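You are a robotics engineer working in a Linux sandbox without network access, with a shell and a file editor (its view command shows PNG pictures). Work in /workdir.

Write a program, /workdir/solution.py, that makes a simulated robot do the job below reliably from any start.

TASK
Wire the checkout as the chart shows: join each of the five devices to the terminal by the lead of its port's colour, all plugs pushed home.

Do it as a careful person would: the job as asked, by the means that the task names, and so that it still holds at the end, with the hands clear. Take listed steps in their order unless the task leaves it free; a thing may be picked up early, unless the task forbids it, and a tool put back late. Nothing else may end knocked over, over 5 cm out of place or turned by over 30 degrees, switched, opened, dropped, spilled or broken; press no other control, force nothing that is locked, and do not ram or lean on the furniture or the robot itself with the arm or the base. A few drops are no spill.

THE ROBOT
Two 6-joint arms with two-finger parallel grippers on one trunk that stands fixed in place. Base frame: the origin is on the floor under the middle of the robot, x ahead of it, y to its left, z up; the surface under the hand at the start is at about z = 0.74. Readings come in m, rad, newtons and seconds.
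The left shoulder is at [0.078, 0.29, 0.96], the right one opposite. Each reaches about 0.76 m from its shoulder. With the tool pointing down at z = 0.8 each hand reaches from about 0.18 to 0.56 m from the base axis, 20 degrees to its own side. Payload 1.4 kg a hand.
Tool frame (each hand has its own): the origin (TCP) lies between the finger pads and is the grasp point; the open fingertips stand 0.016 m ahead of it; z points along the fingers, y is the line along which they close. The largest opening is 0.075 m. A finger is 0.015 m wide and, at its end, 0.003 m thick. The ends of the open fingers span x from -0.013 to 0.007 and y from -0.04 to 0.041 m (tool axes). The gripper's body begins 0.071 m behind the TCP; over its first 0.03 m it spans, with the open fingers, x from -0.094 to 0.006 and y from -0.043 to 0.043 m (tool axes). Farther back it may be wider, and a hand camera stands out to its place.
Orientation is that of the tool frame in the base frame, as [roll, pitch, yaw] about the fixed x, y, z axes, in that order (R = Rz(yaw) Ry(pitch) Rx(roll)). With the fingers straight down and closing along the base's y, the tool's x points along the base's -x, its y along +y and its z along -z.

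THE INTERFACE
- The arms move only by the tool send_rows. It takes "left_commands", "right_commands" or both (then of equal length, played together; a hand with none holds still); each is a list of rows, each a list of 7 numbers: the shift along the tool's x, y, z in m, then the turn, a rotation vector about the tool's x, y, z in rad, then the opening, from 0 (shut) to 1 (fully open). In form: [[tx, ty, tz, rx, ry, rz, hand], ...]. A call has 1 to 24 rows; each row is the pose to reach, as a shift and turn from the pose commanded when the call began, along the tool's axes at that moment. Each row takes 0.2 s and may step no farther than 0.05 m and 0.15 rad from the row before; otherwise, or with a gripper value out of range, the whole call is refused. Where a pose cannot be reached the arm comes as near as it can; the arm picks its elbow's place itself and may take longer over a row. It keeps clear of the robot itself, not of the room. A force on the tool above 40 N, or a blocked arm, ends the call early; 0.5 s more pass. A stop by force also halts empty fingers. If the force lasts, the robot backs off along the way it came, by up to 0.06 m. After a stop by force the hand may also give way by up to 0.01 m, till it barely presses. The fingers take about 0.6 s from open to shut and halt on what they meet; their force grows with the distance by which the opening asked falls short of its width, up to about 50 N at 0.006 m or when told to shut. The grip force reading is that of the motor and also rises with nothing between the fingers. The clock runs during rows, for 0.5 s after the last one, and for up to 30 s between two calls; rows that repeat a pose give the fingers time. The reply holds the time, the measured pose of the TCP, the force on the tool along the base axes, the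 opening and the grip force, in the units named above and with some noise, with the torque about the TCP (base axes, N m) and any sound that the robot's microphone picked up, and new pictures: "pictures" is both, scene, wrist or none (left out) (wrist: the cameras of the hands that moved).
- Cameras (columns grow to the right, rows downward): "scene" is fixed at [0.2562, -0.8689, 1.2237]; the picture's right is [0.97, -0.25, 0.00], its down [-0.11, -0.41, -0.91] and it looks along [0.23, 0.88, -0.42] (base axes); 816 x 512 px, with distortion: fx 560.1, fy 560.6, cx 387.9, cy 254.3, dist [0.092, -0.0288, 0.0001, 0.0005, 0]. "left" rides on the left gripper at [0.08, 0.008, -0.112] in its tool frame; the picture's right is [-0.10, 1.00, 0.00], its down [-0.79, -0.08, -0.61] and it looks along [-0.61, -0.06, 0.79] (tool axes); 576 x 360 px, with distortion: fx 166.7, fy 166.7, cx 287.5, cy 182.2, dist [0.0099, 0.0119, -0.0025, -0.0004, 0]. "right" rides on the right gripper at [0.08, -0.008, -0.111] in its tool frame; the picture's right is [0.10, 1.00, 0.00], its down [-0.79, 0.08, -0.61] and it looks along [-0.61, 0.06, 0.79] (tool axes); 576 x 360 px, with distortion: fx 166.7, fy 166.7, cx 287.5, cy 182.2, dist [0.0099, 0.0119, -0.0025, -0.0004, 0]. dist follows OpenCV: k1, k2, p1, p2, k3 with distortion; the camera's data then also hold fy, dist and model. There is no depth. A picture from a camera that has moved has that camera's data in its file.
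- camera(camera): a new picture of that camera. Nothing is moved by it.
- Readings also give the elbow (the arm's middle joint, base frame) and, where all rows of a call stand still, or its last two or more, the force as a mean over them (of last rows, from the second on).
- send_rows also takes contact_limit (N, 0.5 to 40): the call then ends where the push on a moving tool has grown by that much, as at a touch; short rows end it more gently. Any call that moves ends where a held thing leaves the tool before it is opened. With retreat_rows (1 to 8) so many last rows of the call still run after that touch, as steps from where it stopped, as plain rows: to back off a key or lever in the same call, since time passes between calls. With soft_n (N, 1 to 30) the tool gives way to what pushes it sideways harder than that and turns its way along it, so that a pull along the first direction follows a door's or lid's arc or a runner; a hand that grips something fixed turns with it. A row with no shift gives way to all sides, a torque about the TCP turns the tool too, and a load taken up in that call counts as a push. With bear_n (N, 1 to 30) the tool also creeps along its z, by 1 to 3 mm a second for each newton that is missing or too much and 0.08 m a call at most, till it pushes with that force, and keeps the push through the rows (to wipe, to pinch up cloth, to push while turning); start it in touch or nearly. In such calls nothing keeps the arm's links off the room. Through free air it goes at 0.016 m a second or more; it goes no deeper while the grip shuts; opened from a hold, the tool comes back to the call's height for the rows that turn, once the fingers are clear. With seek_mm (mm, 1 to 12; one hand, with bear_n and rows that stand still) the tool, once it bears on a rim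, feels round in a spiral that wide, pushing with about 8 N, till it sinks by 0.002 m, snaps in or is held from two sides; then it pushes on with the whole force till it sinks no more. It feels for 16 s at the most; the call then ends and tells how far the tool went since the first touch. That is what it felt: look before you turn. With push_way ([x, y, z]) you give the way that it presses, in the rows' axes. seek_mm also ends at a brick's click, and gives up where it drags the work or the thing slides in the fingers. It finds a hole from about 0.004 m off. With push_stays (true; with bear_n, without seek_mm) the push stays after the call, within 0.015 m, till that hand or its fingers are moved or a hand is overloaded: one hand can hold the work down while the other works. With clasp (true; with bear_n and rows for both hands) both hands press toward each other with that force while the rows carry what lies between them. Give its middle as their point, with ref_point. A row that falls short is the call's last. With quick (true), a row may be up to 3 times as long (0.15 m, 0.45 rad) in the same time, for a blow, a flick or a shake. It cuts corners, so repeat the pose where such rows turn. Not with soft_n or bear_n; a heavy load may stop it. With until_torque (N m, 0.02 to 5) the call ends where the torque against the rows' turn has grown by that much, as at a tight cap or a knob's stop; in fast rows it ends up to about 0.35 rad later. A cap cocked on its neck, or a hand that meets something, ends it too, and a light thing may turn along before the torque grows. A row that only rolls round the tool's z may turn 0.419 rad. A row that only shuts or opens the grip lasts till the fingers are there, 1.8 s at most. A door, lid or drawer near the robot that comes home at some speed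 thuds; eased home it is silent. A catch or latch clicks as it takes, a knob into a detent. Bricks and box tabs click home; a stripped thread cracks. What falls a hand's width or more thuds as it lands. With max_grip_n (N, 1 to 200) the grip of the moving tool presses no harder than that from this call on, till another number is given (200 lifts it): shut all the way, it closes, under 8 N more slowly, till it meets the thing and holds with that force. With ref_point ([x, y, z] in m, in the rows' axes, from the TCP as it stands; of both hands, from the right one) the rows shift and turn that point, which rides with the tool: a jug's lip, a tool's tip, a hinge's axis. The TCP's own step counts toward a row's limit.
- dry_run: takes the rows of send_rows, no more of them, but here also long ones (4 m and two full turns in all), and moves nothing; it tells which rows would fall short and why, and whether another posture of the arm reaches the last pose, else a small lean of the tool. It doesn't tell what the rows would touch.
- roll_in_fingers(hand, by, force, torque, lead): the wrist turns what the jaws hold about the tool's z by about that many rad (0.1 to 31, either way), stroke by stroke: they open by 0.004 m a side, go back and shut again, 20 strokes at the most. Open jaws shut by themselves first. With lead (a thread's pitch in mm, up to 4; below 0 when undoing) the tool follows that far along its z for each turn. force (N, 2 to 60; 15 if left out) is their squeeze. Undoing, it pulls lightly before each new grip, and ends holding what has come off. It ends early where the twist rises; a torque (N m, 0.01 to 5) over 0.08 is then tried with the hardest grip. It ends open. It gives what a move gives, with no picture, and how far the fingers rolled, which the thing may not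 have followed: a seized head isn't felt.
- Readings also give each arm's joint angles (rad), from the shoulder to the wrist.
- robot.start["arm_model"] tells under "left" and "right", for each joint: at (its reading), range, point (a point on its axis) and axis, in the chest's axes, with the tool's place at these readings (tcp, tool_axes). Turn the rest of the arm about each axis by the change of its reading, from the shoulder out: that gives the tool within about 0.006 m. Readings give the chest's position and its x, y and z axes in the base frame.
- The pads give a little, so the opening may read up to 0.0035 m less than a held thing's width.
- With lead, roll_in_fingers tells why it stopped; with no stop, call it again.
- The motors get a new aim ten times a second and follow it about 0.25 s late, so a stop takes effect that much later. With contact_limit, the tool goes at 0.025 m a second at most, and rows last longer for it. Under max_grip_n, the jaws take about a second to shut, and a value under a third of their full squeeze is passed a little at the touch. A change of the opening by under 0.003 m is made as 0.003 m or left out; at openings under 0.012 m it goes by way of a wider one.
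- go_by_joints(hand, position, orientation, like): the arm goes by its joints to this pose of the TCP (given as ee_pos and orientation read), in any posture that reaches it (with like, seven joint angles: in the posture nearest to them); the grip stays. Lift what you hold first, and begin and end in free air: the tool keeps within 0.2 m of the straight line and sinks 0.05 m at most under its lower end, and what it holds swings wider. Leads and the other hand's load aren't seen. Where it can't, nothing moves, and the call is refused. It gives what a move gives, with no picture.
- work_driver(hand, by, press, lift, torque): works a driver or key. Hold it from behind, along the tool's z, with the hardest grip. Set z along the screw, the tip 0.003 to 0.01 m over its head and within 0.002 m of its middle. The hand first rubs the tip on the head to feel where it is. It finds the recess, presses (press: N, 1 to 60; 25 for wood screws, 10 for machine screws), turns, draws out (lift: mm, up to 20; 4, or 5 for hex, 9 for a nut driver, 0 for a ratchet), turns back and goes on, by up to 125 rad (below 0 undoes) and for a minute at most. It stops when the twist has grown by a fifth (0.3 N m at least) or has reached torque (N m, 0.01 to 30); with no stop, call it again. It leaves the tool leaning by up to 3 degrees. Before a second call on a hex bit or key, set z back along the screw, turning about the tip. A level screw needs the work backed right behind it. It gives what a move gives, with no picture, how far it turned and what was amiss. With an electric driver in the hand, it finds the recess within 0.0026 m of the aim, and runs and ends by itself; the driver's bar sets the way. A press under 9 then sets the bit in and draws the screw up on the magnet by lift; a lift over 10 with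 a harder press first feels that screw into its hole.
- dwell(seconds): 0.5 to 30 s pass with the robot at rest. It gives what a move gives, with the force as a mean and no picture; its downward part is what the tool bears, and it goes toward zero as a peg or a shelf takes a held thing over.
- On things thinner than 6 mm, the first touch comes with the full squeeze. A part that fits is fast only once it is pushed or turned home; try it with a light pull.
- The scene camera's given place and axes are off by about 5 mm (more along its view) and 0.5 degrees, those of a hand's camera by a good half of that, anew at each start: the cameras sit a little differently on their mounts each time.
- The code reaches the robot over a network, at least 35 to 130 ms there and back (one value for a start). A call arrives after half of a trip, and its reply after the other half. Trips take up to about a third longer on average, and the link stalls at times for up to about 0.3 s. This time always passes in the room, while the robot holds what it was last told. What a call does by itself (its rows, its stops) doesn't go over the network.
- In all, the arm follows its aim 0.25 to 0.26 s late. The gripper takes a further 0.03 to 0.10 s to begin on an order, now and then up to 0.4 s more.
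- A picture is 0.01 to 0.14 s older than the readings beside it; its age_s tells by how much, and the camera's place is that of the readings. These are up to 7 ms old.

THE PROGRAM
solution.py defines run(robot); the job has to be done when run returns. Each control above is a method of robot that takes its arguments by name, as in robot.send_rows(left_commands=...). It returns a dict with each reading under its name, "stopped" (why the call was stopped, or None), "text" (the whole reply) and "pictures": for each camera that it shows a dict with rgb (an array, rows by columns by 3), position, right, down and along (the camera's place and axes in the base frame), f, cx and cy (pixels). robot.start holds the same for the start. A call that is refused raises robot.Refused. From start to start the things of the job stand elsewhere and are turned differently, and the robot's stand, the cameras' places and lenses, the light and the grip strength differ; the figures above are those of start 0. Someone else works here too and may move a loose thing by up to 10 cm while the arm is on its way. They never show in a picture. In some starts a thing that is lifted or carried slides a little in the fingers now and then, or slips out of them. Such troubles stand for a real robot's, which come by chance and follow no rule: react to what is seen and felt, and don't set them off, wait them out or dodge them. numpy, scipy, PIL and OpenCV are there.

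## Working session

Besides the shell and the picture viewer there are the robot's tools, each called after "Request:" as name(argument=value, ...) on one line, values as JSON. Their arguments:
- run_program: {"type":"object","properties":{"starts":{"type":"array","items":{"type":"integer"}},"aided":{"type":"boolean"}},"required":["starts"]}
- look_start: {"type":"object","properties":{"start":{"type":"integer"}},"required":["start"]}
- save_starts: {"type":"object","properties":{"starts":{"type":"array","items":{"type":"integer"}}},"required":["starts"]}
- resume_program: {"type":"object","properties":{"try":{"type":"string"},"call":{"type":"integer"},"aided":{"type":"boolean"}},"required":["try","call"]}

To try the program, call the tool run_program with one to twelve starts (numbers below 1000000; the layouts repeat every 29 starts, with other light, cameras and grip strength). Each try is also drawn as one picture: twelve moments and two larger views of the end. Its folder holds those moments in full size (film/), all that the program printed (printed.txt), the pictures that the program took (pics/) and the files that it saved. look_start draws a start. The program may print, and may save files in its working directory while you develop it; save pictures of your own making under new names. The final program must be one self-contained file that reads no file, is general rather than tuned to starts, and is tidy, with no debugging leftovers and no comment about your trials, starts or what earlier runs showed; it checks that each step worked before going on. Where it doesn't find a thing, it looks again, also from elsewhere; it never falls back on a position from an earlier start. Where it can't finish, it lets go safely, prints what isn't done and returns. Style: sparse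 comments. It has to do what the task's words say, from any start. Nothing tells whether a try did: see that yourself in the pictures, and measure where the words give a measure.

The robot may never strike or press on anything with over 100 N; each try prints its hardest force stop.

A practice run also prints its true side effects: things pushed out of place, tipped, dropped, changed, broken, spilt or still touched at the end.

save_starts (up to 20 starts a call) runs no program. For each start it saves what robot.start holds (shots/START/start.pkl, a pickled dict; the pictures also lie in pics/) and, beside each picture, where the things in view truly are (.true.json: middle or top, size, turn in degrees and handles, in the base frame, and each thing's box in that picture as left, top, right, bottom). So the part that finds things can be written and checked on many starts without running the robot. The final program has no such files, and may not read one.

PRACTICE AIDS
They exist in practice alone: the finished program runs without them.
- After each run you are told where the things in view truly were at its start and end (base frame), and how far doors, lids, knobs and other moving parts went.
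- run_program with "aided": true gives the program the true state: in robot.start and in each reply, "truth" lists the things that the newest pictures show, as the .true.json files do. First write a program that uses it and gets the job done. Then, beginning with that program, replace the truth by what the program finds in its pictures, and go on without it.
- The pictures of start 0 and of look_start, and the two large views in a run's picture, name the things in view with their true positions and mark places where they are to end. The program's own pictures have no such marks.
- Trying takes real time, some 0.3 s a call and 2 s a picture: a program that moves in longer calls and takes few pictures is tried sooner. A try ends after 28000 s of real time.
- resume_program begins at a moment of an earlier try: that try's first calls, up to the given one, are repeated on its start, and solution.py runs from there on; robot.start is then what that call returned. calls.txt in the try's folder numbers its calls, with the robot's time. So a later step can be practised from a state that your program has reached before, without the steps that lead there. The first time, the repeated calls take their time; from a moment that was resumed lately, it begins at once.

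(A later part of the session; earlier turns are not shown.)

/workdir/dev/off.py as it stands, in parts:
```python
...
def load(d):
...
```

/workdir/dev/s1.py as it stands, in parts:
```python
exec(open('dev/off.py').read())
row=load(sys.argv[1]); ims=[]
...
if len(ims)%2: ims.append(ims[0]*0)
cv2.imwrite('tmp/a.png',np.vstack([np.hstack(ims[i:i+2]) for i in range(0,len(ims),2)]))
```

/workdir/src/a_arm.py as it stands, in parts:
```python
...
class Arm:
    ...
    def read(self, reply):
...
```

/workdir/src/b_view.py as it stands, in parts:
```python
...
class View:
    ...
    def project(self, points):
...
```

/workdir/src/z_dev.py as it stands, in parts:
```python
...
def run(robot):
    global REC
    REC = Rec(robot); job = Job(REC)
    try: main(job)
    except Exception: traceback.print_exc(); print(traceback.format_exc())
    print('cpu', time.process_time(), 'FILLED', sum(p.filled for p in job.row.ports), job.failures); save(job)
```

Request:
run_program(starts=[0,4,1], aided=true)

```text
start 0: the program ran to its end; ended at 774 s after 597 calls; force stops 0; side effects: none; picture: runs/021_start0/film.png
truly, at the start (base frame, m): blue lead middle [0.376, 0.122, 0.743]; blue plug middle [0.398, 0.183, 0.748], turned -76.0 degrees; blue plug middle [0.425, 0.079, 0.748], turned -75.0 degrees; red lead middle [0.451, -0.019, 0.743]; red plug middle [0.487, 0.035, 0.748], turned -91.0 degrees; red plug middle [0.486, -0.073, 0.748], turned -91.0 degrees; green lead middle [0.443, 0.257, 0.743]; green plug middle [0.478, 0.31, 0.748], turned -90.0 degrees; green plug middle [0.477, 0.202, 0.748], turned -90.0 degrees; yellow lead middle [0.455, -0.379, 0.743]; yellow plug middle [0.469, -0.317, 0.748], turned -70.0 degrees; yellow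 plug middle [0.506, -0.418, 0.748], turned -70.0 degrees; white lead middle [0.396, -0.177, 0.743]; white plug middle [0.443, -0.132, 0.748], turned -102.0 degrees; white plug middle [0.421, -0.238, 0.748], turned -102.0 degrees
truly, at the end (base frame, m): blue lead middle [0.463, 0.14, 0.763]; blue plug middle [0.511, 0.244, 0.774], turned -90.0 degrees; blue plug middle [0.511, 0.036, 0.774], turned -90.0 degrees; red lead middle [0.472, 0.104, 0.763]; red plug middle [0.509, 0.143, 0.773], turned -90.0 degrees; red plug middle [0.509, 0.072, 0.774], turned -90.0 degrees; green lead middle [0.471, -0.088, 0.76]; green plug middle [0.509, -0.036, 0.774], turned -90.0 degrees; green plug middle [0.509, -0.145, 0.774], turned -90.0 degrees; yellow lead middle [0.461, -0.113, 0.765]; yellow plug middle [0.509, -0.001, 0.774], turned -89.0 degrees; yellow plug middle [0.509, -0.225, 0.774], turned -91.0 degrees; white lead middle [0.461, -0.189, 0.766]; white plug middle [0.511, -0.072, 0.774], turned -90.0 degrees; white plug middle [0.511, -0.305, 0.774], turned -91.0 degrees; orange t-shirt middle [0.461, -0.558, 0.766], its own corners (two of the hem, then the upper outer ends) [[0.468, -0.54, 0.741], [0.41, -0.574, 0.741], [0.374, -0.596, 0.745], [0.534, -0.492, 0.741]], the middle of its top edge [0.346, -0.558, 0.741], 24% lying open
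8 71) y: w:
549 ==== wire green [-15.2 138.4] 71 right 0.6 0 -> -35.5 t 708.5
552 look right 5 [ 0.2 -0.7 -2.  -1.9  0.7 -2.7]
554 look right 4 [ 0.4 -0.4 -1.6 -1.3 -0.1 -1.3]
554 low [ 0.3761 -0.0205  0.7491] 72.1 0.84
559 look right 3 [ 0.1 -0.6 -1.2 -1.   0.6 -1. ]
559 shut [-0.4  1.5 -0.3] 0.0169 lift 0.0
559 hold moved [ 0.3  2.7 -0. ] [-0.   0.  -0.4] tip [ 0.3  2.5 -0. ] score 0.73 from tcp [ 7.9  2.7 -9.9] pitch -0.0
562 look right 3 [-0.2 -0.   0.3  0.5  1.  -0.2]
562 check moved [ 0.1 -0.3  0.2] [-0.  0. -0.] tip [ 0.1 -0.3  0.2] score 0.68 from tcp [ 8.   2.4 -9.8] pitch 0.7
565   step [-27.4   1.2  -0.6] [-0.5  0.1 -0.2] [471. -36. 773.] -89.0 91
566   step [-22.4   3.7   1.8] [ 0.1 -0.6  0.2] [476. -33. 775.] -88.0 91
567   step [-15.9   0.6   2. ] [ 0.1 -0.4 -0.2] [483. -35. 776.] -89.0 91
568   step [-10.7  -0.    1. ] [ 0.2 -0.3 -0.1] [488. -36. 775.] -89.0 91
569 look right 4 [-0.1  0.3 -0.2 -0.3  1.1 -0.6]
570   step [-5.7  0.9  0.4] [ 0.1 -0.3  0.2] [493. -35. 775.] -89.0 91
571   step [-3.4  0.   0.1] [-0.1  0.   0.1] [495. -36. 775.] -89.0 91
572   step [-1.   0.2  0.3] [-0.   0.1  0. ] [497. -36. 775.] -89.0 91
573   step [ 1.4 -0.8 -0.7] [ 0.   0.2 -0.1] [500. -37. 774.] -89.0 91
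574   step [ 1.8 -0.9 -0.6] [-0.2  0.6 -0.1] [500. -37. 774.] -89.0 90
575   step [ 1.7 -0.6 -0.7] [-0.3  0.6  0.3] [500. -37. 774.] -89.0 90
576   step [ 2.2 -0.7 -0.5] [-0.2  0.6  0.4] [500. -37. 774.] -88.0 90
577   lean [ 4.2 -0.1 -0.3] [0.1 0.1 0.1] 6 [502. -37. 774.] -89.0 91
578   lean [ 6.6 -0.1  0.3] [ 0.3 -0.2 -0.1] 12 [504. -37. 774.] -89.0 91
579    ['heard: snap']
579   lean [11.2 -0.4  0.2] [ 0.3 -0.7 -0.6] 21 [509. -37. 774.] -90.0 91
580   end [10.8 -0.3 -0.1] [ 0.3 -0.6 -0.7] [509. -37. 774.] -90.0 91
585 look right 3 [-1.1  0.1  1.1  1.7 -1.   1.4]
585 seat white -306.4 [-2.   1.   0.1] 0.62
585 seat yellow -226.1 [-0.7  1.   0.1] 0.72
587 look right 5 [ 0.4 -0.   0.6  1.2 -2.6  1. ]
587 seat green -145.8 [-0.   0.3 -0. ] 0.82
587 seat white -72.5 [-0.9 -0.2  0. ] 0.77
589 look right 3 [ 0.2  0.1  1.5  3.7 -0.   2.3]
589 seat green -36.5 [-0.5 -0.1  0. ] 0.82
589 seat yellow -0.4 [ 0.1 -0.2 -0.1] 0.81
589 seat blue 35.6 [-0.2  0.3 -0.1] 0.69
593 look left 7 [-0.9 -0.9  0.1  2.1 -1.   1.9]
593 seat red 71.7 [ 0.1  0.1 -0. ] 0.48
593 seat red 142.7 [-0.6  0.4 -0.1] 0.73
595 look left 3 [-0.2 -0.2 -0.4 -0.2 -1.6  1.4]
595 seat blue 244.5 [ 0.8 -0.8 -0. ] 0.58
cpu 39.20026582 FILLED 10 {'red': 0, 'blue': 0, 'green': 0, 'yellow': 0, 'white': 0}

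start 4: the program ran to its end; ended at 725 s after 555 calls; force stops 0; side effects: none; picture: runs/021_start4/film.png
truly, at the start (base frame, m): blue lead middle [0.424, 0.132, 0.743]; blue plug middle [0.461, 0.185, 0.748], turned -91.0 degrees; blue plug middle [0.46, 0.077, 0.748], turned -90.0 degrees; red lead middle [0.455, -0.031, 0.743]; red plug middle [0.49, 0.023, 0.748], turned -90.0 degrees; red plug middle [0.49, -0.085, 0.748], turned -90.0 degrees; green lead middle [0.322, 0.167, 0.743]; green plug middle [0.361, 0.217, 0.748], turned -95.0 degrees; green plug middle [0.352, 0.11, 0.748], turned -95.0 degrees; yellow lead middle [0.41, -0.339, 0.743]; yellow plug middle [0.447, -0.287, 0.748], turned -94.0 degrees; yellow plug middle [0.441, -0.395, 0.748], turned -93.0 degrees; white lead middle [0.428, -0.189, 0.743]; white plug middle [0.449, -0.128, 0.748], turned -74.0 degrees; white plug middle [0.478, -0.231, 0.748], turned -74.0 degrees
truly, at the end (base frame, m): blue lead middle [0.464, 0.14, 0.765]; blue plug middle [0.511, 0.245, 0.774], turned -90.0 degrees; blue plug middle [0.511, 0.036, 0.774], turned -90.0 degrees; red lead middle [0.473, 0.105, 0.76]; red plug middle [0.509, 0.143, 0.774], turned -90.0 degrees; red plug middle [0.509, 0.072, 0.773], turned -90.0 degrees; green lead middle [0.471, -0.091, 0.761]; green plug middle [0.509, -0.036, 0.774], turned -90.0 degrees; green plug middle [0.508, -0.145, 0.775], turned -89.0 degrees; yellow lead middle [0.461, -0.113, 0.765]; yellow plug middle [0.509, 0.0, 0.774], turned -89.0 degrees; yellow plug middle [0.509, -0.225, 0.774], turned -90.0 degrees; white lead middle [0.461, -0.189, 0.767]; white plug middle [0.511, -0.072, 0.774], turned -89.0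 degrees; white plug middle [0.511, -0.305, 0.774], turned -91.0 degrees; orange t-shirt middle [0.461, -0.558, 0.766], its own corners (two of the hem, then the upper outer ends) [[0.469, -0.54, 0.741], [0.41, -0.574, 0.741], [0.374, -0.596, 0.745], [0.534, -0.492, 0.741]], the middle of its top edge [0.346, -0.558, 0.741], 24% lying open
 -0.9  0.2]
493 seat white -305.8 [-0.3  0.7 -0. ] 0.81
493 seat yellow -225.8 [-0.1  0.5 -0.1] 0.5
495 look right 8 [ 1.4  0.2  0.4  0.6 -1.9  0.1]
495 seat green -145.4 [ 0.1 -0.9 -0.1] 0.68
495 seat white -72.0 [-0.5 -0.8 -0.1] 0.81
497 look right 0 [0. 0. 0. 0. 0. 0.]
497 seat green -36.3 [5.1 0.3 0. ] 0.45
497 seat yellow -0.2 [-1.6  0.8  0. ] 0.4
501 look left 3 [ 0.2 -0.6 -0.8 -0.4 -1.3  0.6]
501 seat blue 35.8 [ 0.3 -0.3 -0.1] 0.55
501 seat red 71.9 [-0.6 -0.1  0. ] 0.87
503 look left 5 [-0.5 -0.7 -0.5  0.6 -0.7  2. ]
503 seat red 143.1 [-0.2 -0.7 -0. ] 0.75
505 look left 2 [-0.5 -0.2 -0.4 -0.5  0.6  0.4]
505 seat blue 245.3 [ 0.8 -0.9 -0. ] 0.69
509 look right 0 [0. 0. 0. 0. 0. 0.]
509 plugs r: b: g: y: w:
511 look right 1 [ 0.2  0.3  0.9  1.   0.3 -1.3]
511 plugs r: b: g: y: w:
513 look right 0 [0. 0. 0. 0. 0. 0.]
513 plugs r: b: g: y: w:
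515 look right 1 [ 0.3 -0.  -0.3 -0.5 -1.3 -0.4]
515 plugs r: b: g: y: w:
517 look right 1 [ 0.1  0.1  0.1 -0.3 -1.6  0.2]
517 plugs r: b: g: y: w:
520 look left 0 [0. 0. 0. 0. 0. 0.]
520 plugs r: b: g: y: w:
520 TROUBLE no yellow plug was found
523 look right 0 [0. 0. 0. 0. 0. 0.]
523 plugs r: b: g: y: w:
525 look right 1 [ 0.2  0.2  0.6  0.7 -0.1 -1. ]
525 plugs r: b: g: y: w:
527 look right 0 [0. 0. 0. 0. 0. 0.]
527 plugs r: b: g: y: w:
529 look right 0 [0. 0. 0. 0. 0. 0.]
529 plugs r: b: g: y: w:
531 look right 2 [ 0.2 -0.3 -0.4 -0.1 -0.3 -0.2]
531 plugs r: b: g: y: w:
534 look left 1 [-0.1 -0.2 -0.5 -0.5  0.6 -0.2]
534 plugs r: b: g: y: w:
537 look right 5 [-0.  -0.4  0.7  3.1 -1.   0.7]
537 seat yellow -0.4 [ 0.1  0.4 -0.1] 0.78
539 look right 6 [-0.7  0.5  1.1  0.8 -0.7  0.4]
539 seat yellow -226.0 [ 0.   0.8 -0.1] 0.74
541 look right 3 [-0.1  0.2  0.6  0.5 -0.2 -0.3]
541 seat white -306.1 [0.2 0.1 0. ] 0.81
543 look right 6 [-0.2  0.1  0.4  0.2 -2.2 -0.3]
543 seat yellow -226.1 [-0.2  0.5 -0.1] 0.85
545 look right 8 [ 0.3  0.1  0.3  0.4 -0.7  0.4]
545 seat green -145.8 [ 0.1 -0.8 -0.1] 0.67
545 seat white -72.3 [-0.6 -0.7 -0.1] 0.85
547 look right 5 [-0.  -0.6  0.6  3.8 -0.5  0.3]
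547 seat green -36.7 [ 0.1  0.  -0. ] 0.85
547 seat yellow -0.5 [ 0.5  0.5 -0.1] 0.8
547 seat blue 35.6 [ 0.   0.5 -0.1] 0.86
551 look left 5 [ 0.3 -0.4 -0.3  0.4 -1.8  0.9]
551 seat red 71.6 [-0.1 -0.2 -0.1] 0.61
551 seat red 142.9 [-0.3  0.2 -0.1] 0.79
553 look left 3 [-0.5 -0.1 -0.3 -0.3 -0.7  1.5]
553 seat blue 245.1 [ 0.6 -0.8 -0. ] 0.81
cpu 35.466224745 FILLED 10 {'red': 0, 'blue': 0, 'green': 0, 'yellow': 1, 'white': 0}

start 1: the program ran to its end; ended at 349 s after 272 calls; force stops 0; side effects: none; picture: runs/021_start1/film.png
truly, at the start (base frame, m): blue lead middle [0.436, 0.148, 0.743]; blue plug middle [0.492, 0.18, 0.748], turned -116.0 degrees; blue plug middle [0.444, 0.083, 0.748], turned -116.0 degrees; red lead middle [0.389, -0.009, 0.743]; red plug middle [0.441, 0.029, 0.748], turned -111.0 degrees; red plug middle [0.403, -0.072, 0.748], turned -110.0 degrees; green lead middle [0.327, 0.241, 0.743]; green plug middle [0.377, 0.28, 0.748], turned -110.0 degrees; green plug middle [0.341, 0.178, 0.748], turned -110.0 degrees; yellow lead middle [0.419, -0.364, 0.743]; yellow plug middle [0.454, -0.31, 0.748], turned -90.0 degrees; yellow plug middle [0.453, -0.418, 0.748], turned -90.0 degrees; white lead middle [0.455, -0.11, 0.745]; white plug middle [0.498, -0.063, 0.748], turned -100.0 degrees; white plug middle [0.48, -0.169, 0.748], turned -100.0 degrees
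truly, at the end (base frame, m): blue lead middle [0.464, 0.14, 0.76]; blue plug middle [0.511, 0.244, 0.774], turned -89.0 degrees; blue plug middle [0.511, 0.036, 0.774], turned -90.0 degrees; red lead middle [0.433, 0.101, 0.744]; red plug middle [0.497, 0.143, 0.753], turned -106.0 degrees; red plug middle [0.419, 0.03, 0.748], turned -139.0 degrees; green lead middle [0.327, 0.241, 0.743]; green plug middle [0.377, 0.28, 0.748], turned -110.0 degrees; green plug middle [0.341, 0.178, 0.748], turned -110.0 degrees; yellow lead middle [0.364, -0.367, 0.743]; yellow plug middle [0.381, -0.316, 0.748], turned -89.0 degrees; yellow plug middle [0.421, -0.405, 0.748], turned -61.0 degrees; white lead middle [0.462, -0.189, 0.767]; white plug middle [0.511, -0.072, 0.774], turned -90.0 degrees; white plug middle [0.511, -0.305, 0.774], turned -90.0 degrees; orange t-shirt middle [0.461, -0.558, 0.766], its own corners (two of the hem, then the upper outer ends) [[0.468, -0.54, 0.741], [0.41, -0.574, 0.741], [0.374, -0.596, 0.745], [0.534, -0.492, 0.741]], the middle of its top edge [0.346, -0.558, 0.741], 24% lying open
rgs'] = k; LOG.append(r); s.last = r
           ~~~~~~~~~~~~^^
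Refused: row 1 steps farther than a row can; nothing moved
Traceback (most recent call last):
  File "solution.py", line 1337, in run
    try: main(job)
         ~~~~^^^^^
  File "solution.py", line 1340, in main
    def main(job): job.work()
                   ~~~~~~~~^^
  File "solution.py", line 1274, in work
    if self.step(order):
       ~~~~~~~~~^^^^^^^
  File "solution.py", line 1258, in step
    self.wire(colour)
    ~~~~~~~~~^^^^^^^^
  File "solution.py", line 1191, in wire
    return self.handle(grip, plug, lambda hold: self.insert(hold, grip, port))
           ~~~~~~~~~~~^^^^^^^^^^^^^^^^^^^^^^^^^^^^^^^^^^^^^^^^^^^^^^^^^^^^^^^^
  File "solution.py", line 1097, in handle
    place, depth = self.hold_and(grip, seen, action, cable_at(view, seen, (-0.01, 0.045), wired))
                   ~~~~~~~~~~~~~^^^^^^^^^^^^^^^^^^^^^^^^^^^^^^^^^^^^^^^^^^^^^^^^^^^^^^^^^^^^^^^^^
  File "solution.py", line 1108, in hold_and
    action(hold)
    ~~~~~~^^^^^^
  File "solution.py", line 1191, in <lambda>
    return self.handle(grip, plug, lambda hold: self.insert(hold, grip, port))
                                                ~~~~~~~~~~~^^^^^^^^^^^^^^^^^^
  File "solution.py", line 991, in insert
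    if self.press(hold, port):
       ~~~~~~~~~~^^^^^^^^^^^^
  File "solution.py", line 1026, in press
    arm.pulse(hold.plug().tip, force * self.row.inward, travel)
    ~~~~~~~~~^^^^^^^^^^^^^^^^^^^^^^^^^^^^^^^^^^^^^^^^^^^^^^^^^^
  File "solution.py", line 226, in pulse
    self.send([self.q + travel + share * lag for share in np.r_[ramp, 1, 1, 1, ramp[::-1]]])
    ~~~~~~~~~^^^^^^^^^^^^^^^^^^^^^^^^^^^^^^^^^^^^^^^^^^^^^^^^^^^^^^^^^^^^^^^^^^^^^^^^^^^^^^^
  File "solution.py", line 175, in send
    reply = self.robot.send_rows(**{self.name + "_commands": rows}, **options)
  File "solution.py", line 1293, in send_rows
    r = s.robot.send_rows(**k); s.n += 1; r['call'] = s.n; r['args'] = k; LOG.append(r); s.last = r
Refused: row 1 steps farther than a row can; nothing moved

cpu 18.228302193 FILLED 4 {'red': 0, 'blue': 0, 'green': 0, 'yellow': 0, 'white': 0}
```

```bash
cd /workdir; ls runs | tail -4
```

```text
020_start4
021_start0
021_start1
021_start4
```

View /workdir/runs/021_start0/film.png

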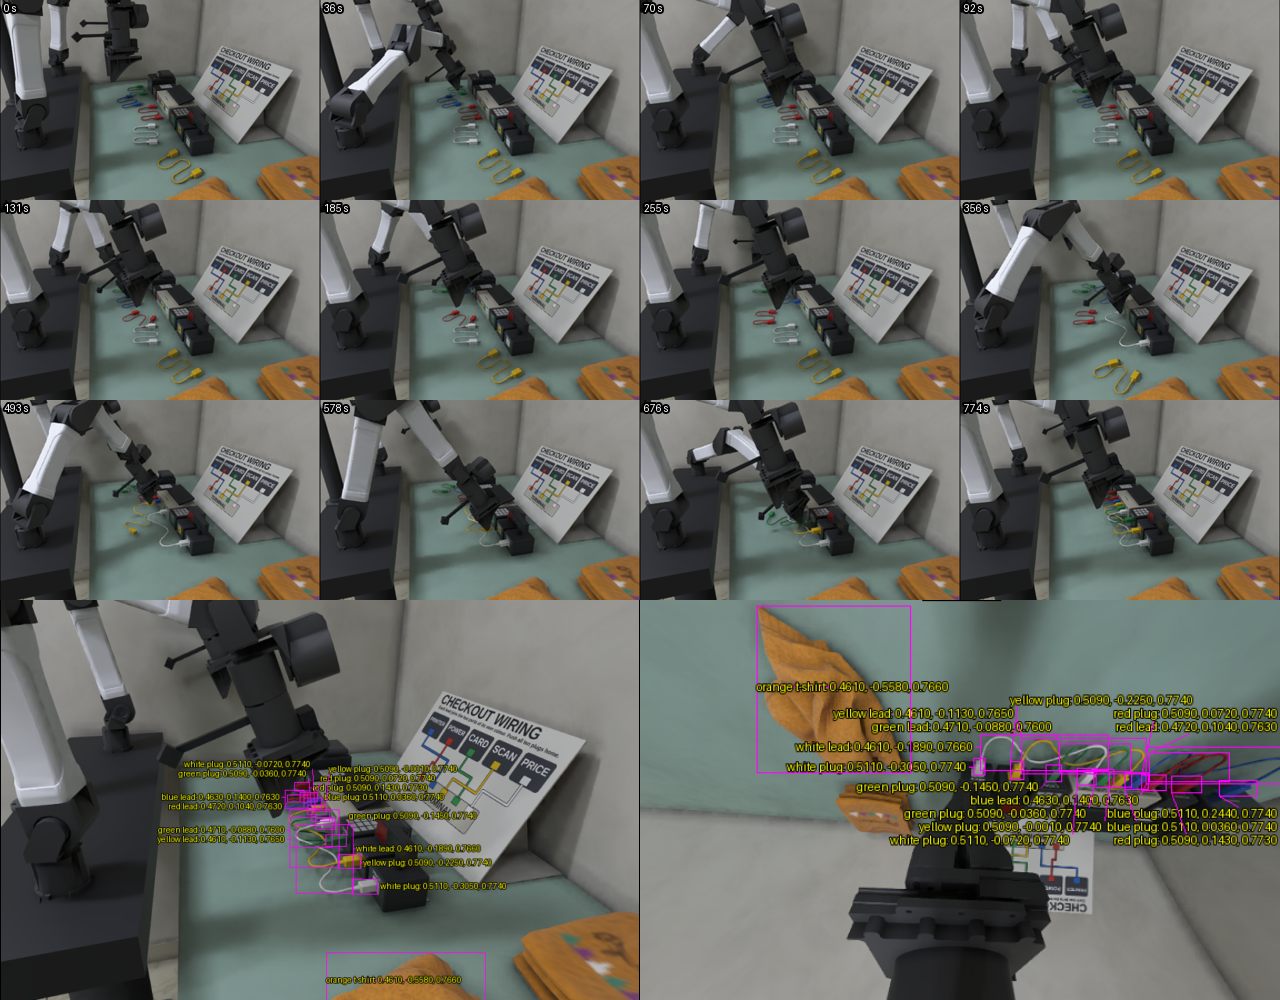

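```bash
cd /workdir; grep -vE " look " runs/021_start1/printed.txt | cut -c1-170 | awk '$1>=225' | head -60; for r in 0 4 1; do echo; grep -E "====|lean|end|rouble|TROUBLE|covered|slid|check" runs/021_start$r/printed.txt | grep -v File | cut -c1-150 | head -90; done
```

```text
231 low [0.3865 0.0331 0.7491] 3.2 0.67
236 shut [-0.6 -1.4 -0.6] 0.0173 lift 0.0
236 hold moved [ 4.  -0.9  0. ] [0.  0.  0.5] tip [ 4.  -0.7 -0. ] score 0.54 from tcp [13.7 -1.  -9.6] pitch -0.0
236 covered
240 check moved [-0.   0.3 -0. ] [ 0. -0. -0.] tip [-0.   0.3 -0. ] score 0.43 from tcp [13.7 -0.6 -9.7] pitch 0.1
240 slid moved [1.2 0.5 0.7] [ 0.7 -9.3 -1.2] tip [ 0.9 -0.   4.7] score 0.84 from tcp [ 13.3  -0.2 -11.2] pitch 9.4
243   step [-27.9  -0.1  -1.1] [-0.   0.6  0.1] [465. 143. 777.] -89.0 85
244   step [-24.1  -1.7  -0.1] [-0.2  0.1 -0. ] [468. 141. 778.] -89.0 85
245   step [-17.7  -4.6   2.2] [-0.5 -0.5 -0.4] [475. 139. 780.] -89.0 86
246   step [-12.3  -2.4   0.9] [-0.1 -0.4 -0.3] [480. 140. 779.] -90.0 86
248   step [-7.7  0.1  0.3] [ 0.1 -0.   0.2] [485. 143. 779.] -89.0 85
249   step [-5.3  0.2  0.8] [0.1 0.1 0.3] [487. 143. 779.] -89.0 85
250   step [-5.   0.8 -0.1] [0.2 0.1 0. ] [488. 144. 778.] -89.0 85
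251   step [-0.8 -0.3  0.9] [ 0.  -0.2 -0. ] [492. 143. 779.] -89.0 86
252   step [ 2.3 -0.4  0.6] [ 0.  -0.4  0.1] [495. 143. 778.] -89.0 86
253   step [ 5.3 -0.1 -0.7] [-0.3  0.2 -0.2] [498. 143. 778.] -89.0 85
254   lean [ 8.1 -0.4  1. ] [-0.3 -0.3 -0.1] 6 [500. 143. 779.] -89.0 86
255   lean [ 8.6 -0.1  1. ] [-0.2 -0.3 -0. ] 12 [500. 143. 779.] -89.0 86
256   lean [ 8.8 -0.3  0.6] [-0.2  0.2 -0.1] 21 [500. 143. 778.] -89.0 85
257   STOPPED stopped in row 11 (left hand): the arm was blocked; the commanded pose
257   lean [-3.9  3.1 -4.1] [ 0.2  3.1 -0.2] 25 [488. 146. 775.] -90.0 82
258   end [ 7.7  0.1 -0.1] [-0.4  0.5 -0.1] [500. 143. 778.] -89.0 85
260   step [-12.3   0.6   4.4] [-0.3 -1.6  0.5] [480. 143. 781.] -89.0 87
262   step [-6.5 -2.8  8.8] [-0.3 -1.2  0.1] [486. 139. 787.] -89.0 86
263   step [-4.7 -3.9  1.6] [-0.1 -0.2 -0.3] [488. 139. 780.] -90.0 85
264   step [-1.7 -0.4  1.4] [-0.1 -0.2 -0.2] [491. 142. 780.] -89.0 85
265   step [ 0.1 -0.1  0.9] [-0.1 -0.2 -0.2] [493. 142. 780.] -89.0 85
266   step [ 2.8 -0.5 -0.2] [0.3 0.4 0.1] [495. 141. 779.] -89.0 85
267   step [ 3.1 -0.7  0.1] [ 0.2  0.4 -0. ] [496. 142. 779.] -89.0 85
268   step [6.  0.4 0. ] [-0.2  0.4  0.2] [499. 143. 779.] -89.0 85
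Traceback (most recent call last):
  File "solution.py", line 1337, in run
    try: main(job)
         ~~~~^^^^^
  File "solution.py", line 1340, in main
    def main(job): job.work()
                   ~~~~~~~~^^
  File "solution.py", line 1274, in work
    if self.step(order):
       ~~~~~~~~~^^^^^^^
  File "solution.py", line 1258, in step
    self.wire(colour)
    ~~~~~~~~~^^^^^^^^
  File "solution.py", line 1191, in wire
    return self.handle(grip, plug, lambda hold: self.insert(hold, grip, port))
           ~~~~~~~~~~~^^^^^^^^^^^^^^^^^^^^^^^^^^^^^^^^^^^^^^^^^^^^^^^^^^^^^^^^
  File "solution.py", line 1097, in handle
    place, depth = self.hold_and(grip, seen, action, cable_at(view, seen, (-0.01, 0.045), wired))
                   ~~~~~~~~~~~~~^^^^^^^^^^^^^^^^^^^^^^^^^^^^^^^^^^^^^^^^^^^^^^^^^^^^^^^^^^^^^^^^^
  File "solution.py", line 1108, in hold_and
    action(hold)
    ~~~~~~^^^^^^
  File "solution.py", line 1191, in <lambda>
    return self.handle(grip, plug, lambda hold: self.insert(hold, grip, port))
                                                ~~~~~~~~~~~^^^^^^^^^^^^^^^^^^
  File "solution.py", line 991, in insert
    if self.press(hold, port):
       ~~~~~~~~~~^^^^^^^^^^^^
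  File "solution.py", line 1026, in press
    arm.pulse(hold.plug().tip, force * self.row.inward, travel)

47 ==== shift green [202.3  47.4] 0 left 0.6 0 -> (array([259.9, 144. ]), 0) t 73.3
66 ==== shift red [35.7 38.7] -2 left 0.6 0 -> (array([-12.1, 128. ]), 0) t 96.8
85 ==== wire blue [182.8 128.1] 15 left 0.6 0 -> 244.4 t 120.0
98 check moved [ 0.  -0.2 -0. ] [0. 0. 0.] tip [ 0.  -0.2 -0. ] score 0.59 from tcp [11.  -2.4 -8.3] pitch 1.2
115   lean [ 5.  -0.   1.6] [-0.1  0.1 -0.1] 6 [501. 245. 774.] -90.0 90
116   lean [ 9.1 -0.3  1.8] [-0.2 -0.6 -0. ] 12 [506. 245. 774.] -90.0 91
117   lean [10.6 -0.4  1.6] [-0.1 -0.3  0. ] 21 [507. 245. 774.] -90.0 90
118   lean [14.1 -0.6  2.1] [-0.2 -0.8  0. ] 25 [511. 245. 774.] -90.0 91
119   end [14.2 -0.5  1.9] [-0.2 -0.9  0. ] [511. 245. 774.] -90.0 91
124 ==== wire blue [129.6  92.7] -45 left 0.6 0 -> 35.8 t 167.7
139 check moved [-0.   0.1 -0. ] [ 0. -0. -0.] tip [-0.   0.1 -0. ] score 0.76 from tcp [ 12.1  -0.5 -11.8] pitch 2.1
153   lean [ 6.7  0.4 -0.3] [-0.1 -0.2 -0.2] 6 [501.  36. 774.] -91.0 91
154   lean [11.1  0.2 -0.1] [-0.2 -0.8 -0.1] 12 [506.  36. 773.] -90.0 91
155   lean [15.9  0.7 -0. ] [-0.4 -1.1 -0. ] 21 [511.  36. 773.] -90.0 92
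156   end [15.7  0.9 -0.4] [-0.4 -1.1 -0. ] [511.  36. 773.] -90.0 92
163 ==== shift red [-74.2  61.8] 52 right 0.6 0 -> (array([-76.1, 160. ]), 0) t 217.3
190 ==== shift yellow [-317.4   56.5] 21 right 0.6 0 -> (array([-348.1,  128. ]), 0) t 255.3
213 ==== wire white [-238.6  105.5] -11 right 0.6 0 -> -306.2 t 283.1
226 check moved [-0.1  0.2 -0. ] [-0.  0. -0.] tip [-0.1  0.2 -0. ] score 0.63 from tcp [  8.3   2.5 -10.1] pitch 1.0
243   lean [5.3 0.  1.3] [-0.1  0.   0. ] 6 [ 501. -305.  774.] -90.0 90
244   lean [ 8.9 -0.1  1.4] [-0.1 -0.6 -0. ] 12 [ 505. -305.  774.] -90.0 90
245   lean [15.1 -0.3  2. ] [-0.1 -1.1 -0.1] 21 [ 511. -305.  774.] -90.0 91
246   end [14.7 -0.2  1.4] [-0.1 -1.  -0. ] [ 511. -305.  774.] -90.0 91
251 ==== wire white [-179.2   83.1] 37 right 0.6 0 -> -73.1 t 327.1
264 check moved [ 0.  -0.4  0.1] [-0.  0.  0.] tip [ 0.  -0.4  0.1] score 0.72 from tcp [ 9.9  2.2 -9.6] pitch 1.0
280   lean [4.5 0.5 0.6] [0.1 0.2 0. ] 6 [501. -72. 774.] -90.0 90
281   lean [8.9 0.4 0.8] [ 0.5 -0.6 -0.2] 12 [506. -72. 774.] -90.0 91
282   lean [14.5  0.5  0.8] [ 0.6 -1.  -0.4] 21 [511. -72. 774.] -90.0 91
283   end [14.2  0.5  0.3] [ 0.6 -0.9 -0.4] [511. -72. 774.] -90.0 91
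286 ==== wire red [  7.4 142.2] -24 left 0.6 0 -> 141.9 t 369.3
303 check moved [-0.1  0.1 -0.3] [ 0. -0. -0.] tip [-0.1  0.1 -0.3] score 0.77 from tcp [ 9.9 -1.3 -8.8] pitch 1.6
319   lean [ 5.6 -0.2 -0.5] [-0.  -0.1 -0.1] 6 [502. 143. 773.] -90.0 93
320   lean [ 7.3 -0.3 -0.5] [-0.1 -0.3 -0.1] 12 [504. 143. 772.] -90.0 94
321   lean [11.9 -0.2 -0.2] [-0.5 -1.1  0.1] 21 [509. 143. 772.] -90.0 94
322   end [11.6 -0.1 -0.4] [-0.4 -1.1  0. ] [509. 143. 772.] -90.0 94
327 ==== wire red [ 40.8 149.5] -85 left 0.6 0 -> 71.3 t 421.7
337 covered
342 check moved [ 0.   0.2 -0.1] [-0.  0.  0.] tip [ 0.   0.2 -0.1] score 0.76 from tcp [ 10.9  -0.2 -10.3] pitch 1.8
359   lean [5.8 0.6 0.2] [ 0.1  0.1 -0.1] 6 [502.  72. 774.] -91.0 90
360   lean [7.6 0.2 0.4] [-0.  -0.3 -0.2] 12 [504.  72. 774.] -91.0 90
361   lean [12.4  0.2  0.1] [-0.2 -1.1  0. ] 21 [509.  72. 774.] -91.0 91
362   end [12.2  0.1  0.1] [-0.2 -1.1 -0. ] [509.  72. 774.] -91.0 91
365 ==== wire yellow [-348.5  133.7] 4 right 0.6 0 -> 0.2 t 471.2
376 covered
382 check moved [ 0.1 -0.2  0.1] [-0.  0. -0.] tip [ 0.1 -0.2  0.1] score 0.75 from tcp [ 11.2   3.  -11.7] pitch 0.4
400   lean [ 5.1  0.4 -0.2] [0.1 0.4 0.1] 6 [502.   0. 775.] -90.0 88
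401   lean [6.9 0.2 0. ] [ 0.2  0.  -0.1] 12 [504.   0. 775.] -90.0 89
402   lean [12.3  0.2  0.1] [ 0.4 -0.9 -0.5] 21 [509.   0. 774.] -90.0 90
403   end [11.9 -0.  -0.1] [ 0.3 -0.8 -0.5] [509.   0. 774.] -90.0 90
408 ==== shift yellow [-129.1  136.3] -73 left 0.6 0 -> (array([-140.1,  128. ]), 0) t 523.9
430 ==== wire yellow [-133.9  116.2] -62 right 0.6 0 -> -224.9 t 559.2
439 covered
443 check moved [-0.   0.1 -0. ] [ 0. -0. -0.] tip [-0.   0.1 -0. ] score 0.79 from tcp [  8.4   2.6 -10.4] pitch 0.2
458   lean [4.2 0.5 0.8] [0.2 0.2 0.1] 6 [ 502. -225.  774.] -90.0 90
459   lean [5.7 0.5 0.8] [ 0.2 -0.  -0. ] 12 [ 503. -225.  774.] -90.0 90
460   lean [10.8  0.8  1.5] [ 0.3 -1.1 -0. ] 21 [ 509. -225.  774.] -90.0 91
461   end [10.4  0.7  0.6] [ 0.3 -1.  -0. ] [ 509. -225.  774.] -90.0 91
464 ==== shift green [258.1 139.8] -9 left 0.6 0 -> (array([195.9, 144. ]), 0) t 604.5
486 ==== shift green [193.7 141.6] -7 left 0.6 0 -> (array([195.9, 144. ]), 0) t 630.7
505 ==== wire green [196.  141.7] -3 left 0.72 0 -> -145.2 t 653.1
520 check moved [-0.1 -0.  -0.3] [ 0. -0.  0.] tip [-0.1 -0.  -0.3] score 0.56 from tcp [11.8 -0.1 -9.4] pitch 0.8
539   lean [ 6.2 -0.1  1.1] [ 0.4 -0.3 -0.6] 6 [ 503. -145.  774.] -91.0 90
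540   lean [ 8.8 -0.3  1.5] [ 0.6 -0.5 -0.5] 12 [ 505. -145.  774.] -91.0 90
541   lean [13.1  0.3  1.5] [ 0.  -0.7 -0.1] 21 [ 509. -145.  774.] -90.0 90
542   end [12.   1.4 -0.7] [ 0.2 -0.6 -0.2] [ 509. -145.  774.] -90.0 91
549 ==== wire green [-15.2 138.4] 71 right 0.6 0 -> -35.5 t 708.5
562 check moved [ 0.1 -0.3  0.2] [-0.  0. -0.] tip [ 0.1 -0.3  0.2] score 0.68 from tcp [ 8.   2.4 -9.8] pitch 0.7
577   lean [ 4.2 -0.1 -0.3] [0.1 0.1 0.1] 6 [502. -37. 774.] -89.0 91
578   lean [ 6.6 -0.1  0.3] [ 0.3 -0.2 -0.1] 12 [504. -37. 774.] -89.0 91
579   lean [11.2 -0.4  0.2] [ 0.3 -0.7 -0.6] 21 [509. -37. 774.] -90.0 91
580   end [10.8 -0.3 -0.1] [ 0.3 -0.6 -0.7] [509. -37. 774.] -90.0 91

42 ==== shift yellow [-286.9   76.6] -4 right 0.6 0 -> (array([-314.2,  144. ]), 0) t 65.6
64 ==== shift red [-84.8  35.6] 2 right 0.6 0 -> (array([-26.2, 112. ]), 0) t 91.9
85 ==== wire white [-231.4   48.7] 16 right 0.6 0 -> -304.9 t 116.5
101 check moved [ 0. -0. -0.] [0. 0. 0.] tip [ 0. -0. -0.] score 0.77 from tcp [  5.9   0.7 -11.7] pitch 0.3
116   lean [0.5 0.1 0.3] [-0.2  0.3 -0.2] 6 [ 499. -305.  773.] -90.0 90
117   lean [6.7 0.2 1.9] [-0.2 -1.1 -0.1] 12 [ 505. -305.  774.] -90.0 91
118   lean [9.4 0.  2. ] [-0.2 -0.5  0. ] 21 [ 507. -305.  774.] -90.0 90
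119   lean [12.4  0.3  1.9] [-0.2 -1.   0. ] 25 [ 511. -305.  774.] -90.0 91
120   end [12.6  0.4  1.8] [-0.2 -1.1  0.1] [ 511. -305.  774.] -90.0 91
125 ==== wire white [-167.1   75.3] 34 right 0.6 0 -> -72.4 t 166.2
138 check moved [0.  0.1 0.1] [-0.  0.  0.] tip [0.  0.1 0.1] score 0.55 from tcp [ 7.5  0.8 -8.8] pitch 1.8
153   lean [ 7.4 -0.1  1.5] [-0.1 -0.8  0.3] 6 [504. -72. 774.] -89.0 91
154   lean [ 9.2 -0.5  1.5] [-0.1 -0.9  0.3] 12 [506. -72. 774.] -89.0 91
155   lean [14.5 -0.3  1.6] [-0.1 -1.2  0.1] 21 [511. -72. 774.] -90.0 91
156   end [14.2 -0.3  1.1] [-0.2 -1.1  0.2] [511. -72. 774.] -90.0 91
159 ==== shift red [25.7 52. ] -52 left 0.6 0 -> (array([ 21.8, 144. ]), 0) t 208.0
180 ==== wire blue [185.4  65.3] 2 left 0.6 0 -> 244.9 t 237.1
195 check moved [ 0.1 -0.1  0. ] [0. 0. 0.] tip [ 0.1 -0.1  0. ] score 0.76 from tcp [  6.7  -1.3 -10.1] pitch 0.0
211   lean [3.  0.8 1.3] [-0.   0.2  0.1] 6 [502. 245. 774.] -90.0 89
212   lean [6.8 1.4 1.9] [ 0.1 -0.5  0.4] 12 [506. 245. 774.] -90.0 90
213   lean [8.3 0.8 2.2] [ 0.1 -0.5  0.2] 21 [507. 245. 774.] -90.0 90
214   lean [11.7  0.8  1.7] [-0.1 -0.5  0.1] 25 [511. 245. 774.] -90.0 90
215   end [11.6  1.   1.4] [-0.  -0.6  0.2] [511. 245. 774.] -90.0 90
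220 ==== wire blue [138.2  65.2] -26 left 0.6 0 -> 36.1 t 286.2
233 check moved [-0.   0.2 -0.2] [ 0.  0. -0.] tip [-0.   0.2 -0.2] score 0.71 from tcp [10.9 -0.8 -9.9] pitch 2.2
250   lean [ 7.7 -0.1  1.2] [ 0.2 -0.5 -0.2] 6 [505.  36. 774.] -90.0 90
251   lean [9.5 0.6 1.1] [ 0.4 -0.5 -0.3] 12 [507.  36. 774.] -90.0 90
252   lean [14.   0.6  1.6] [ 0.1 -1.1 -0.1] 21 [511.  36. 774.] -90.0 91
253   end [13.1  0.8  1. ] [ 0.1 -0.9 -0.2] [511.  36. 774.] -90.0 91
258 ==== wire red [ 23.5 144.1] -1 left 0.6 0 -> 143.5 t 331.7
269 covered
275 check moved [0.1 0.2 0.2] [ 0. -0. -0.] tip [0.1 0.2 0.2] score 0.85 from tcp [ 10.7  -1.  -11.7] pitch 1.7
290   lean [ 4.  -0.1  0.6] [ 0.2 -0.4 -0.1] 6 [502. 143. 774.] -90.0 90
291   lean [ 6.  -0.2  0.6] [ 0.1 -0.7 -0.1] 12 [504. 143. 774.] -90.0 90
292   lean [10.9 -0.   0.6] [-0.1 -1.5 -0.1] 21 [509. 143. 774.] -90.0 91
293   end [10.7  0.3  0.2] [ 0.  -1.4 -0. ] [509. 143. 774.] -90.0 91
298 ==== wire red [ 21.6 142.5] -76 left 0.6 0 -> 72.6 t 381.1
311 check moved [-0.   0.1 -0. ] [ 0. -0.  0.] tip [-0.   0.2 -0. ] score 0.97 from tcp [10.6 -0.7 -9.5] pitch 1.7
328   lean [ 3.4  1.2 -2.3] [ 0.3  0.3 -0.3] 6 [501.  73. 772.] -90.0 90
329   lean [ 6.5  0.7 -0.7] [ 0.2 -0.6 -0.4] 12 [504.  72. 773.] -91.0 91
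330   lean [11.6  0.5  0.4] [-0.2 -1.3 -0.1] 21 [509.  72. 773.] -90.0 92
331   end [11.3  0.6 -0.1] [-0.2 -1.3 -0. ] [509.  72. 773.] -90.0 92
338 ==== wire yellow [-311.5  146.5] 8 right 0.6 0 -> 0.7 t 434.4
353 check moved [-0.1 -0.1 -0.1] [ 0. -0.  0.] tip [-0.1 -0.1 -0.1] score 0.69 from tcp [ 10.2   1.3 -12.2] pitch 0.9
370   lean [ 6.4 -0.3  0.3] [-0.4  0.3  0.4] 6 [502.   0. 774.] -89.0 91
371   lean [ 8.1 -0.5 -0.2] [-0.3  0.1  0.4] 12 [504.   0. 774.] -89.0 91
372   lean [12.8 -0.4  1. ] [ 0.  -0.7 -0. ] 21 [509.   0. 773.] -90.0 91
373   end [12.4 -0.7  0. ] [-0.1 -0.5 -0.1] [509.   0. 773.] -90.0 91
378 ==== wire yellow [-127.8  131.6] -70 right 0.6 0 -> -224.6 t 483.0
390 check moved [-0.   0.1 -0.2] [ 0.  0. -0.] tip [-0.   0.1 -0.2] score 0.49 from tcp [10.8  1.3 -9.6] pitch 0.1
390 slid moved [ 2.8  0.3 -1.6] [0.1 1.7 0.2] tip [ 2.8  0.4 -2.3] score 0.66 from tcp [ 14.    1.4 -10.5] pitch -1.6
405   lean [ 6.5 -0.1  0.4] [-0.1 -0.   0. ] 6 [ 502. -225.  774.] -90.0 90
406   lean [ 7.4 -0.   0.4] [-0.1 -0.  -0.1] 12 [ 503. -225.  774.] -90.0 90
407   lean [13.   0.3  0.9] [ 0.  -1.2 -0.2] 21 [ 509. -225.  774.] -90.0 91
408   end [12.5  0.2  0.2] [ 0.  -1.  -0.2] [ 509. -225.  774.] -90.0 91
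411 ==== wire green [110.3 171.8] -5 right 0.6 0 -> -144.8 t 527.6
431 check moved [ 0.1 -0.7  0.1] [-0.  0. -0.] tip [ 0.1 -0.7  0.1] score 0.88 from tcp [ 10.4   0.9 -20.2] pitch 0.6
447   lean [ 4.8 -0.   0.2] [-0.1  0.1  0.2] 6 [ 502. -145.  774.] -90.0 90
448   lean [6.4 0.1 0.3] [-0.1 -0.2  0.1] 12 [ 504. -145.  774.] -90.0 90
449   lean [12.   0.4  2.6] [-0.  -1.2 -0.2] 21 [ 509. -145.  775.] -90.0 86
450   end [11.4  0.2  2.1] [-0.  -1.1 -0.2] [ 509. -145.  775.] -90.0 86
455 ==== wire green [-41.2 152.1] 86 right 0.6 0 -> -36.0 t 580.8
469 check moved [-0.  -0.2  0. ] [-0. -0. -0.] tip [-0.  -0.2  0. ] score 0.72 from tcp [11.4  1.  -9. ] pitch 1.0
485   lean [ 6.2  0.2 -0.1] [-0.1  0.   0.4] 6 [502. -36. 774.] -89.0 90
486   lean [7.8 0.2 0.5] [-0.1 -0.4  0.3] 12 [504. -36. 774.] -89.0 91
487   lean [12.9 -0.2  0.6] [ 0.  -0.6 -0. ] 21 [509. -36. 774.] -90.0 91
488   end [12.5  0.   0.2] [ 0.  -0.5  0.1] [509. -36. 774.] -90.0 91
520 TROUBLE no yellow plug was found

42 ==== shift red [31.7 84.3] -21 left 0.6 0 -> (array([ 22.6, 144. ]), 0) t 65.4
63 ==== wire blue [184.   34.8] -25 left 0.6 0 -> 248.7 t 92.5
75 check moved [ 0.  -0.  -0.1] [-0.  0. -0.] tip [ 0.  -0.  -0.1] score 0.81 from tcp [  8.6  -0.6 -10.9] pitch -0.7
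90   lean [ 0.   0.4 -0.7] [-0.   0.5  0.1] 6 [499. 245. 772.] -89.0 89
91   lean [ 5.5 -0.2  1.5] [-0.1 -0.8 -0. ] 12 [505. 245. 774.] -90.0 91
92   lean [11.7 -0.7  2.1] [ 0.  -1.2 -0.1] 21 [511. 245. 774.] -90.0 91
93   end [11.2 -1.   1.4] [ 0.  -1.1 -0.3] [511. 245. 774.] -90.0 91
98 ==== wire blue [101.1  79.2] -40 left 0.6 0 -> 40.0 t 136.5
110 check moved [ 0.1 -0.   0. ] [ 0.  0. -0.] tip [ 0.1 -0.   0. ] score 0.90 from tcp [ 9.2  0.2 -9.5] pitch 0.8
125   lean [3.2 0.6 1.6] [ 0.2  0.1 -0.1] 6 [502.  36. 774.] -91.0 90
126   lean [6.9 0.8 1.4] [-0.1 -0.5  0.1] 12 [506.  36. 774.] -90.0 90
127   lean [12.4  1.3  1.6] [-0.4 -0.8  0.3] 21 [511.  36. 774.] -90.0 91
128   end [12.   1.2  1.1] [-0.4 -0.6  0.3] [511.  36. 774.] -90.0 91
131 ==== shift yellow [-307.7   70.4] -1 right 0.6 0 -> (array([-313.4,  144. ]), 0) t 178.2
152 ==== wire white [-166.1   47.6] -9 right 0.6 0 -> -302.4 t 203.6
164 check moved [ 0.1 -0.   0. ] [-0.  0.  0.] tip [ 0.1 -0.   0. ] score 0.90 from tcp [ 8.5  3.  -9.7] pitch 0.1
179   lean [ 3.9 -0.3  1.5] [-0.   0.2 -0.1] 6 [ 501. -305.  774.] -90.0 90
180   lean [ 8.  -0.4  1.5] [-0.1 -0.6 -0.1] 12 [ 506. -305.  774.] -90.0 90
181   lean [13.5 -0.3  1.3] [-0.1 -0.6 -0. ] 21 [ 511. -305.  774.] -90.0 91
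182   end [13.  -0.2  0.8] [-0.1 -0.5 -0. ] [ 511. -305.  774.] -90.0 90
187 ==== wire white [-179.7   73. ] 31 right 0.6 0 -> -68.6 t 246.7
200 check moved [0.2 0.  0.3] [-0.  0.  0.] tip [0.2 0.  0.3] score 0.57 from tcp [ 9.   1.8 -9.9] pitch 0.9
218   lean [ 4.1 -0.1  0.6] [ 0.   0.3 -0. ] 6 [502. -72. 774.] -90.0 90
219   lean [7.9 0.1 0.7] [ 0.2 -0.4 -0.2] 12 [506. -72. 774.] -90.0 91
220   lean [13.6  0.1  0.9] [ 0.4 -1.2 -0.1] 21 [511. -72. 774.] -90.0 91
221   end [12.8 -0.1  0.3] [ 0.3 -1.  -0.1] [511. -72. 774.] -90.0 91
224 ==== wire red [ 34.9 140.8] 3 left 0.6 0 -> 146.3 t 290.7
236 covered
240 check moved [-0.   0.3 -0. ] [ 0. -0. -0.] tip [-0.   0.3 -0. ] score 0.43 from tcp [13.7 -0.6 -9.7] pitch 0.1
240 slid moved [1.2 0.5 0.7] [ 0.7 -9.3 -1.2] tip [ 0.9 -0.   4.7] score 0.84 from tcp [ 13.3  -0.2 -11.2] pitch 9.4
254   lean [ 8.1 -0.4  1. ] [-0.3 -0.3 -0.1] 6 [500. 143. 779.] -89.0 86
255   lean [ 8.6 -0.1  1. ] [-0.2 -0.3 -0. ] 12 [500. 143. 779.] -89.0 86
256   lean [ 8.8 -0.3  0.6] [-0.2  0.2 -0.1] 21 [500. 143. 778.] -89.0 85
257   lean [-3.9  3.1 -4.1] [ 0.2  3.1 -0.2] 25 [488. 146. 775.] -90.0 82
258   end [ 7.7  0.1 -0.1] [-0.4  0.5 -0.1] [500. 143. 778.] -89.0 85
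    self.send([self.q + travel + share * lag for share in np.r_[ramp, 1, 1, 1, ramp[::-1]]])
    reply = self.robot.send_rows(**{self.name + "_commands": rows}, **options)
    r = s.robot.send_rows(**k); s.n += 1; r['call'] = s.n; r['args'] = k; LOG.append(r); s.last = r
    self.send([self.q + travel + share * lag for share in np.r_[ramp, 1, 1, 1, ramp[::-1]]])
    reply = self.robot.send_rows(**{self.name + "_commands": rows}, **options)
    r = s.robot.send_rows(**k); s.n += 1; r['call'] = s.n; r['args'] = k; LOG.append(r); s.last = r
```

```bash
cd /workdir; awk '$1>=408 && $1<=431' runs/021_start4/printed.txt | cut -c1-170; cat > dev/p1.py <<'E'
exec(open('dev/off.py').read())
ims=[]; rows={}
for a in sys.argv[1:]:
    if '_' in a: run='runs/'+a; row=load(run); continue
    n=int(a); v=row.by[n]; c=v.project(v.tcp+0.016*v.tool[:,2]).astype(int)
    im=v.rgb[max(c[1]-150,0):max(c[1]-150,0)+180,c[0]-110:c[0]+110][::-1,::-1]
    im=cv2.resize(np.clip(im[...,::-1]*1.3,0,255).astype(np.uint8),(520,425),interpolation=cv2.INTER_CUBIC)
    cv2.putText(im,run[5:]+' '+str(n),(3,14),0,0.5,(0,255,255)); ims.append(im)
while len(ims)%3: ims.append(ims[0]*0)
cv2.imwrite('tmp/a.png',np.vstack([np.hstack(ims[i:i+3]) for i in range(0,len(ims),3)]))
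E
grep -E "^2(2[4-9]|3[0-9]) look" runs/021_start1/printed.txt
```

```text
408   end [12.5  0.2  0.2] [ 0.  -1.  -0.2] [ 509. -225.  774.] -90.0 91
411 ==== wire green [110.3 171.8] -5 right 0.6 0 -> -144.8 t 527.6
414 look right 5 [-0.  -0.   0.1  0.7  2.1 -1. ]
421 look right 4 [ 0.2  0.1 -0.3 -0.4 -0.7 -2.3]
421 low [0.3492 0.107  0.7491] -6.3 0.87
426 look right 4 [ 0.5 -0.7 -1.6 -0.7  3.3 -4.1]
426 shut [ 3.4  3.7 10.1] 0.0168 lift 0.0
426 hold moved [4.3 1.4 0. ] [ 0.   0.  -0.1] tip [ 4.3  1.3 -0. ] score 0.83 from tcp [ 10.4   1.6 -20.3] pitch -0.0
431 look right 8 [ 0.2  0.   0.2  0.2 -1.4  0.2]
431 check moved [ 0.1 -0.7  0.1] [-0.  0. -0.] tip [ 0.1 -0.7  0.1] score 0.88 from tcp [ 10.4   0.9 -20.2] pitch 0.6
229 look left 7 [ 0.1  0.2 -0.2 -0.2  0.6 -0.9]
231 look left 6 [-0.2 -0.2 -0.1  0.   1.7 -0.7]
236 look left 5 [ 0.2 -0.4 -0.1 -0.2 -0.3 -0.3]
```

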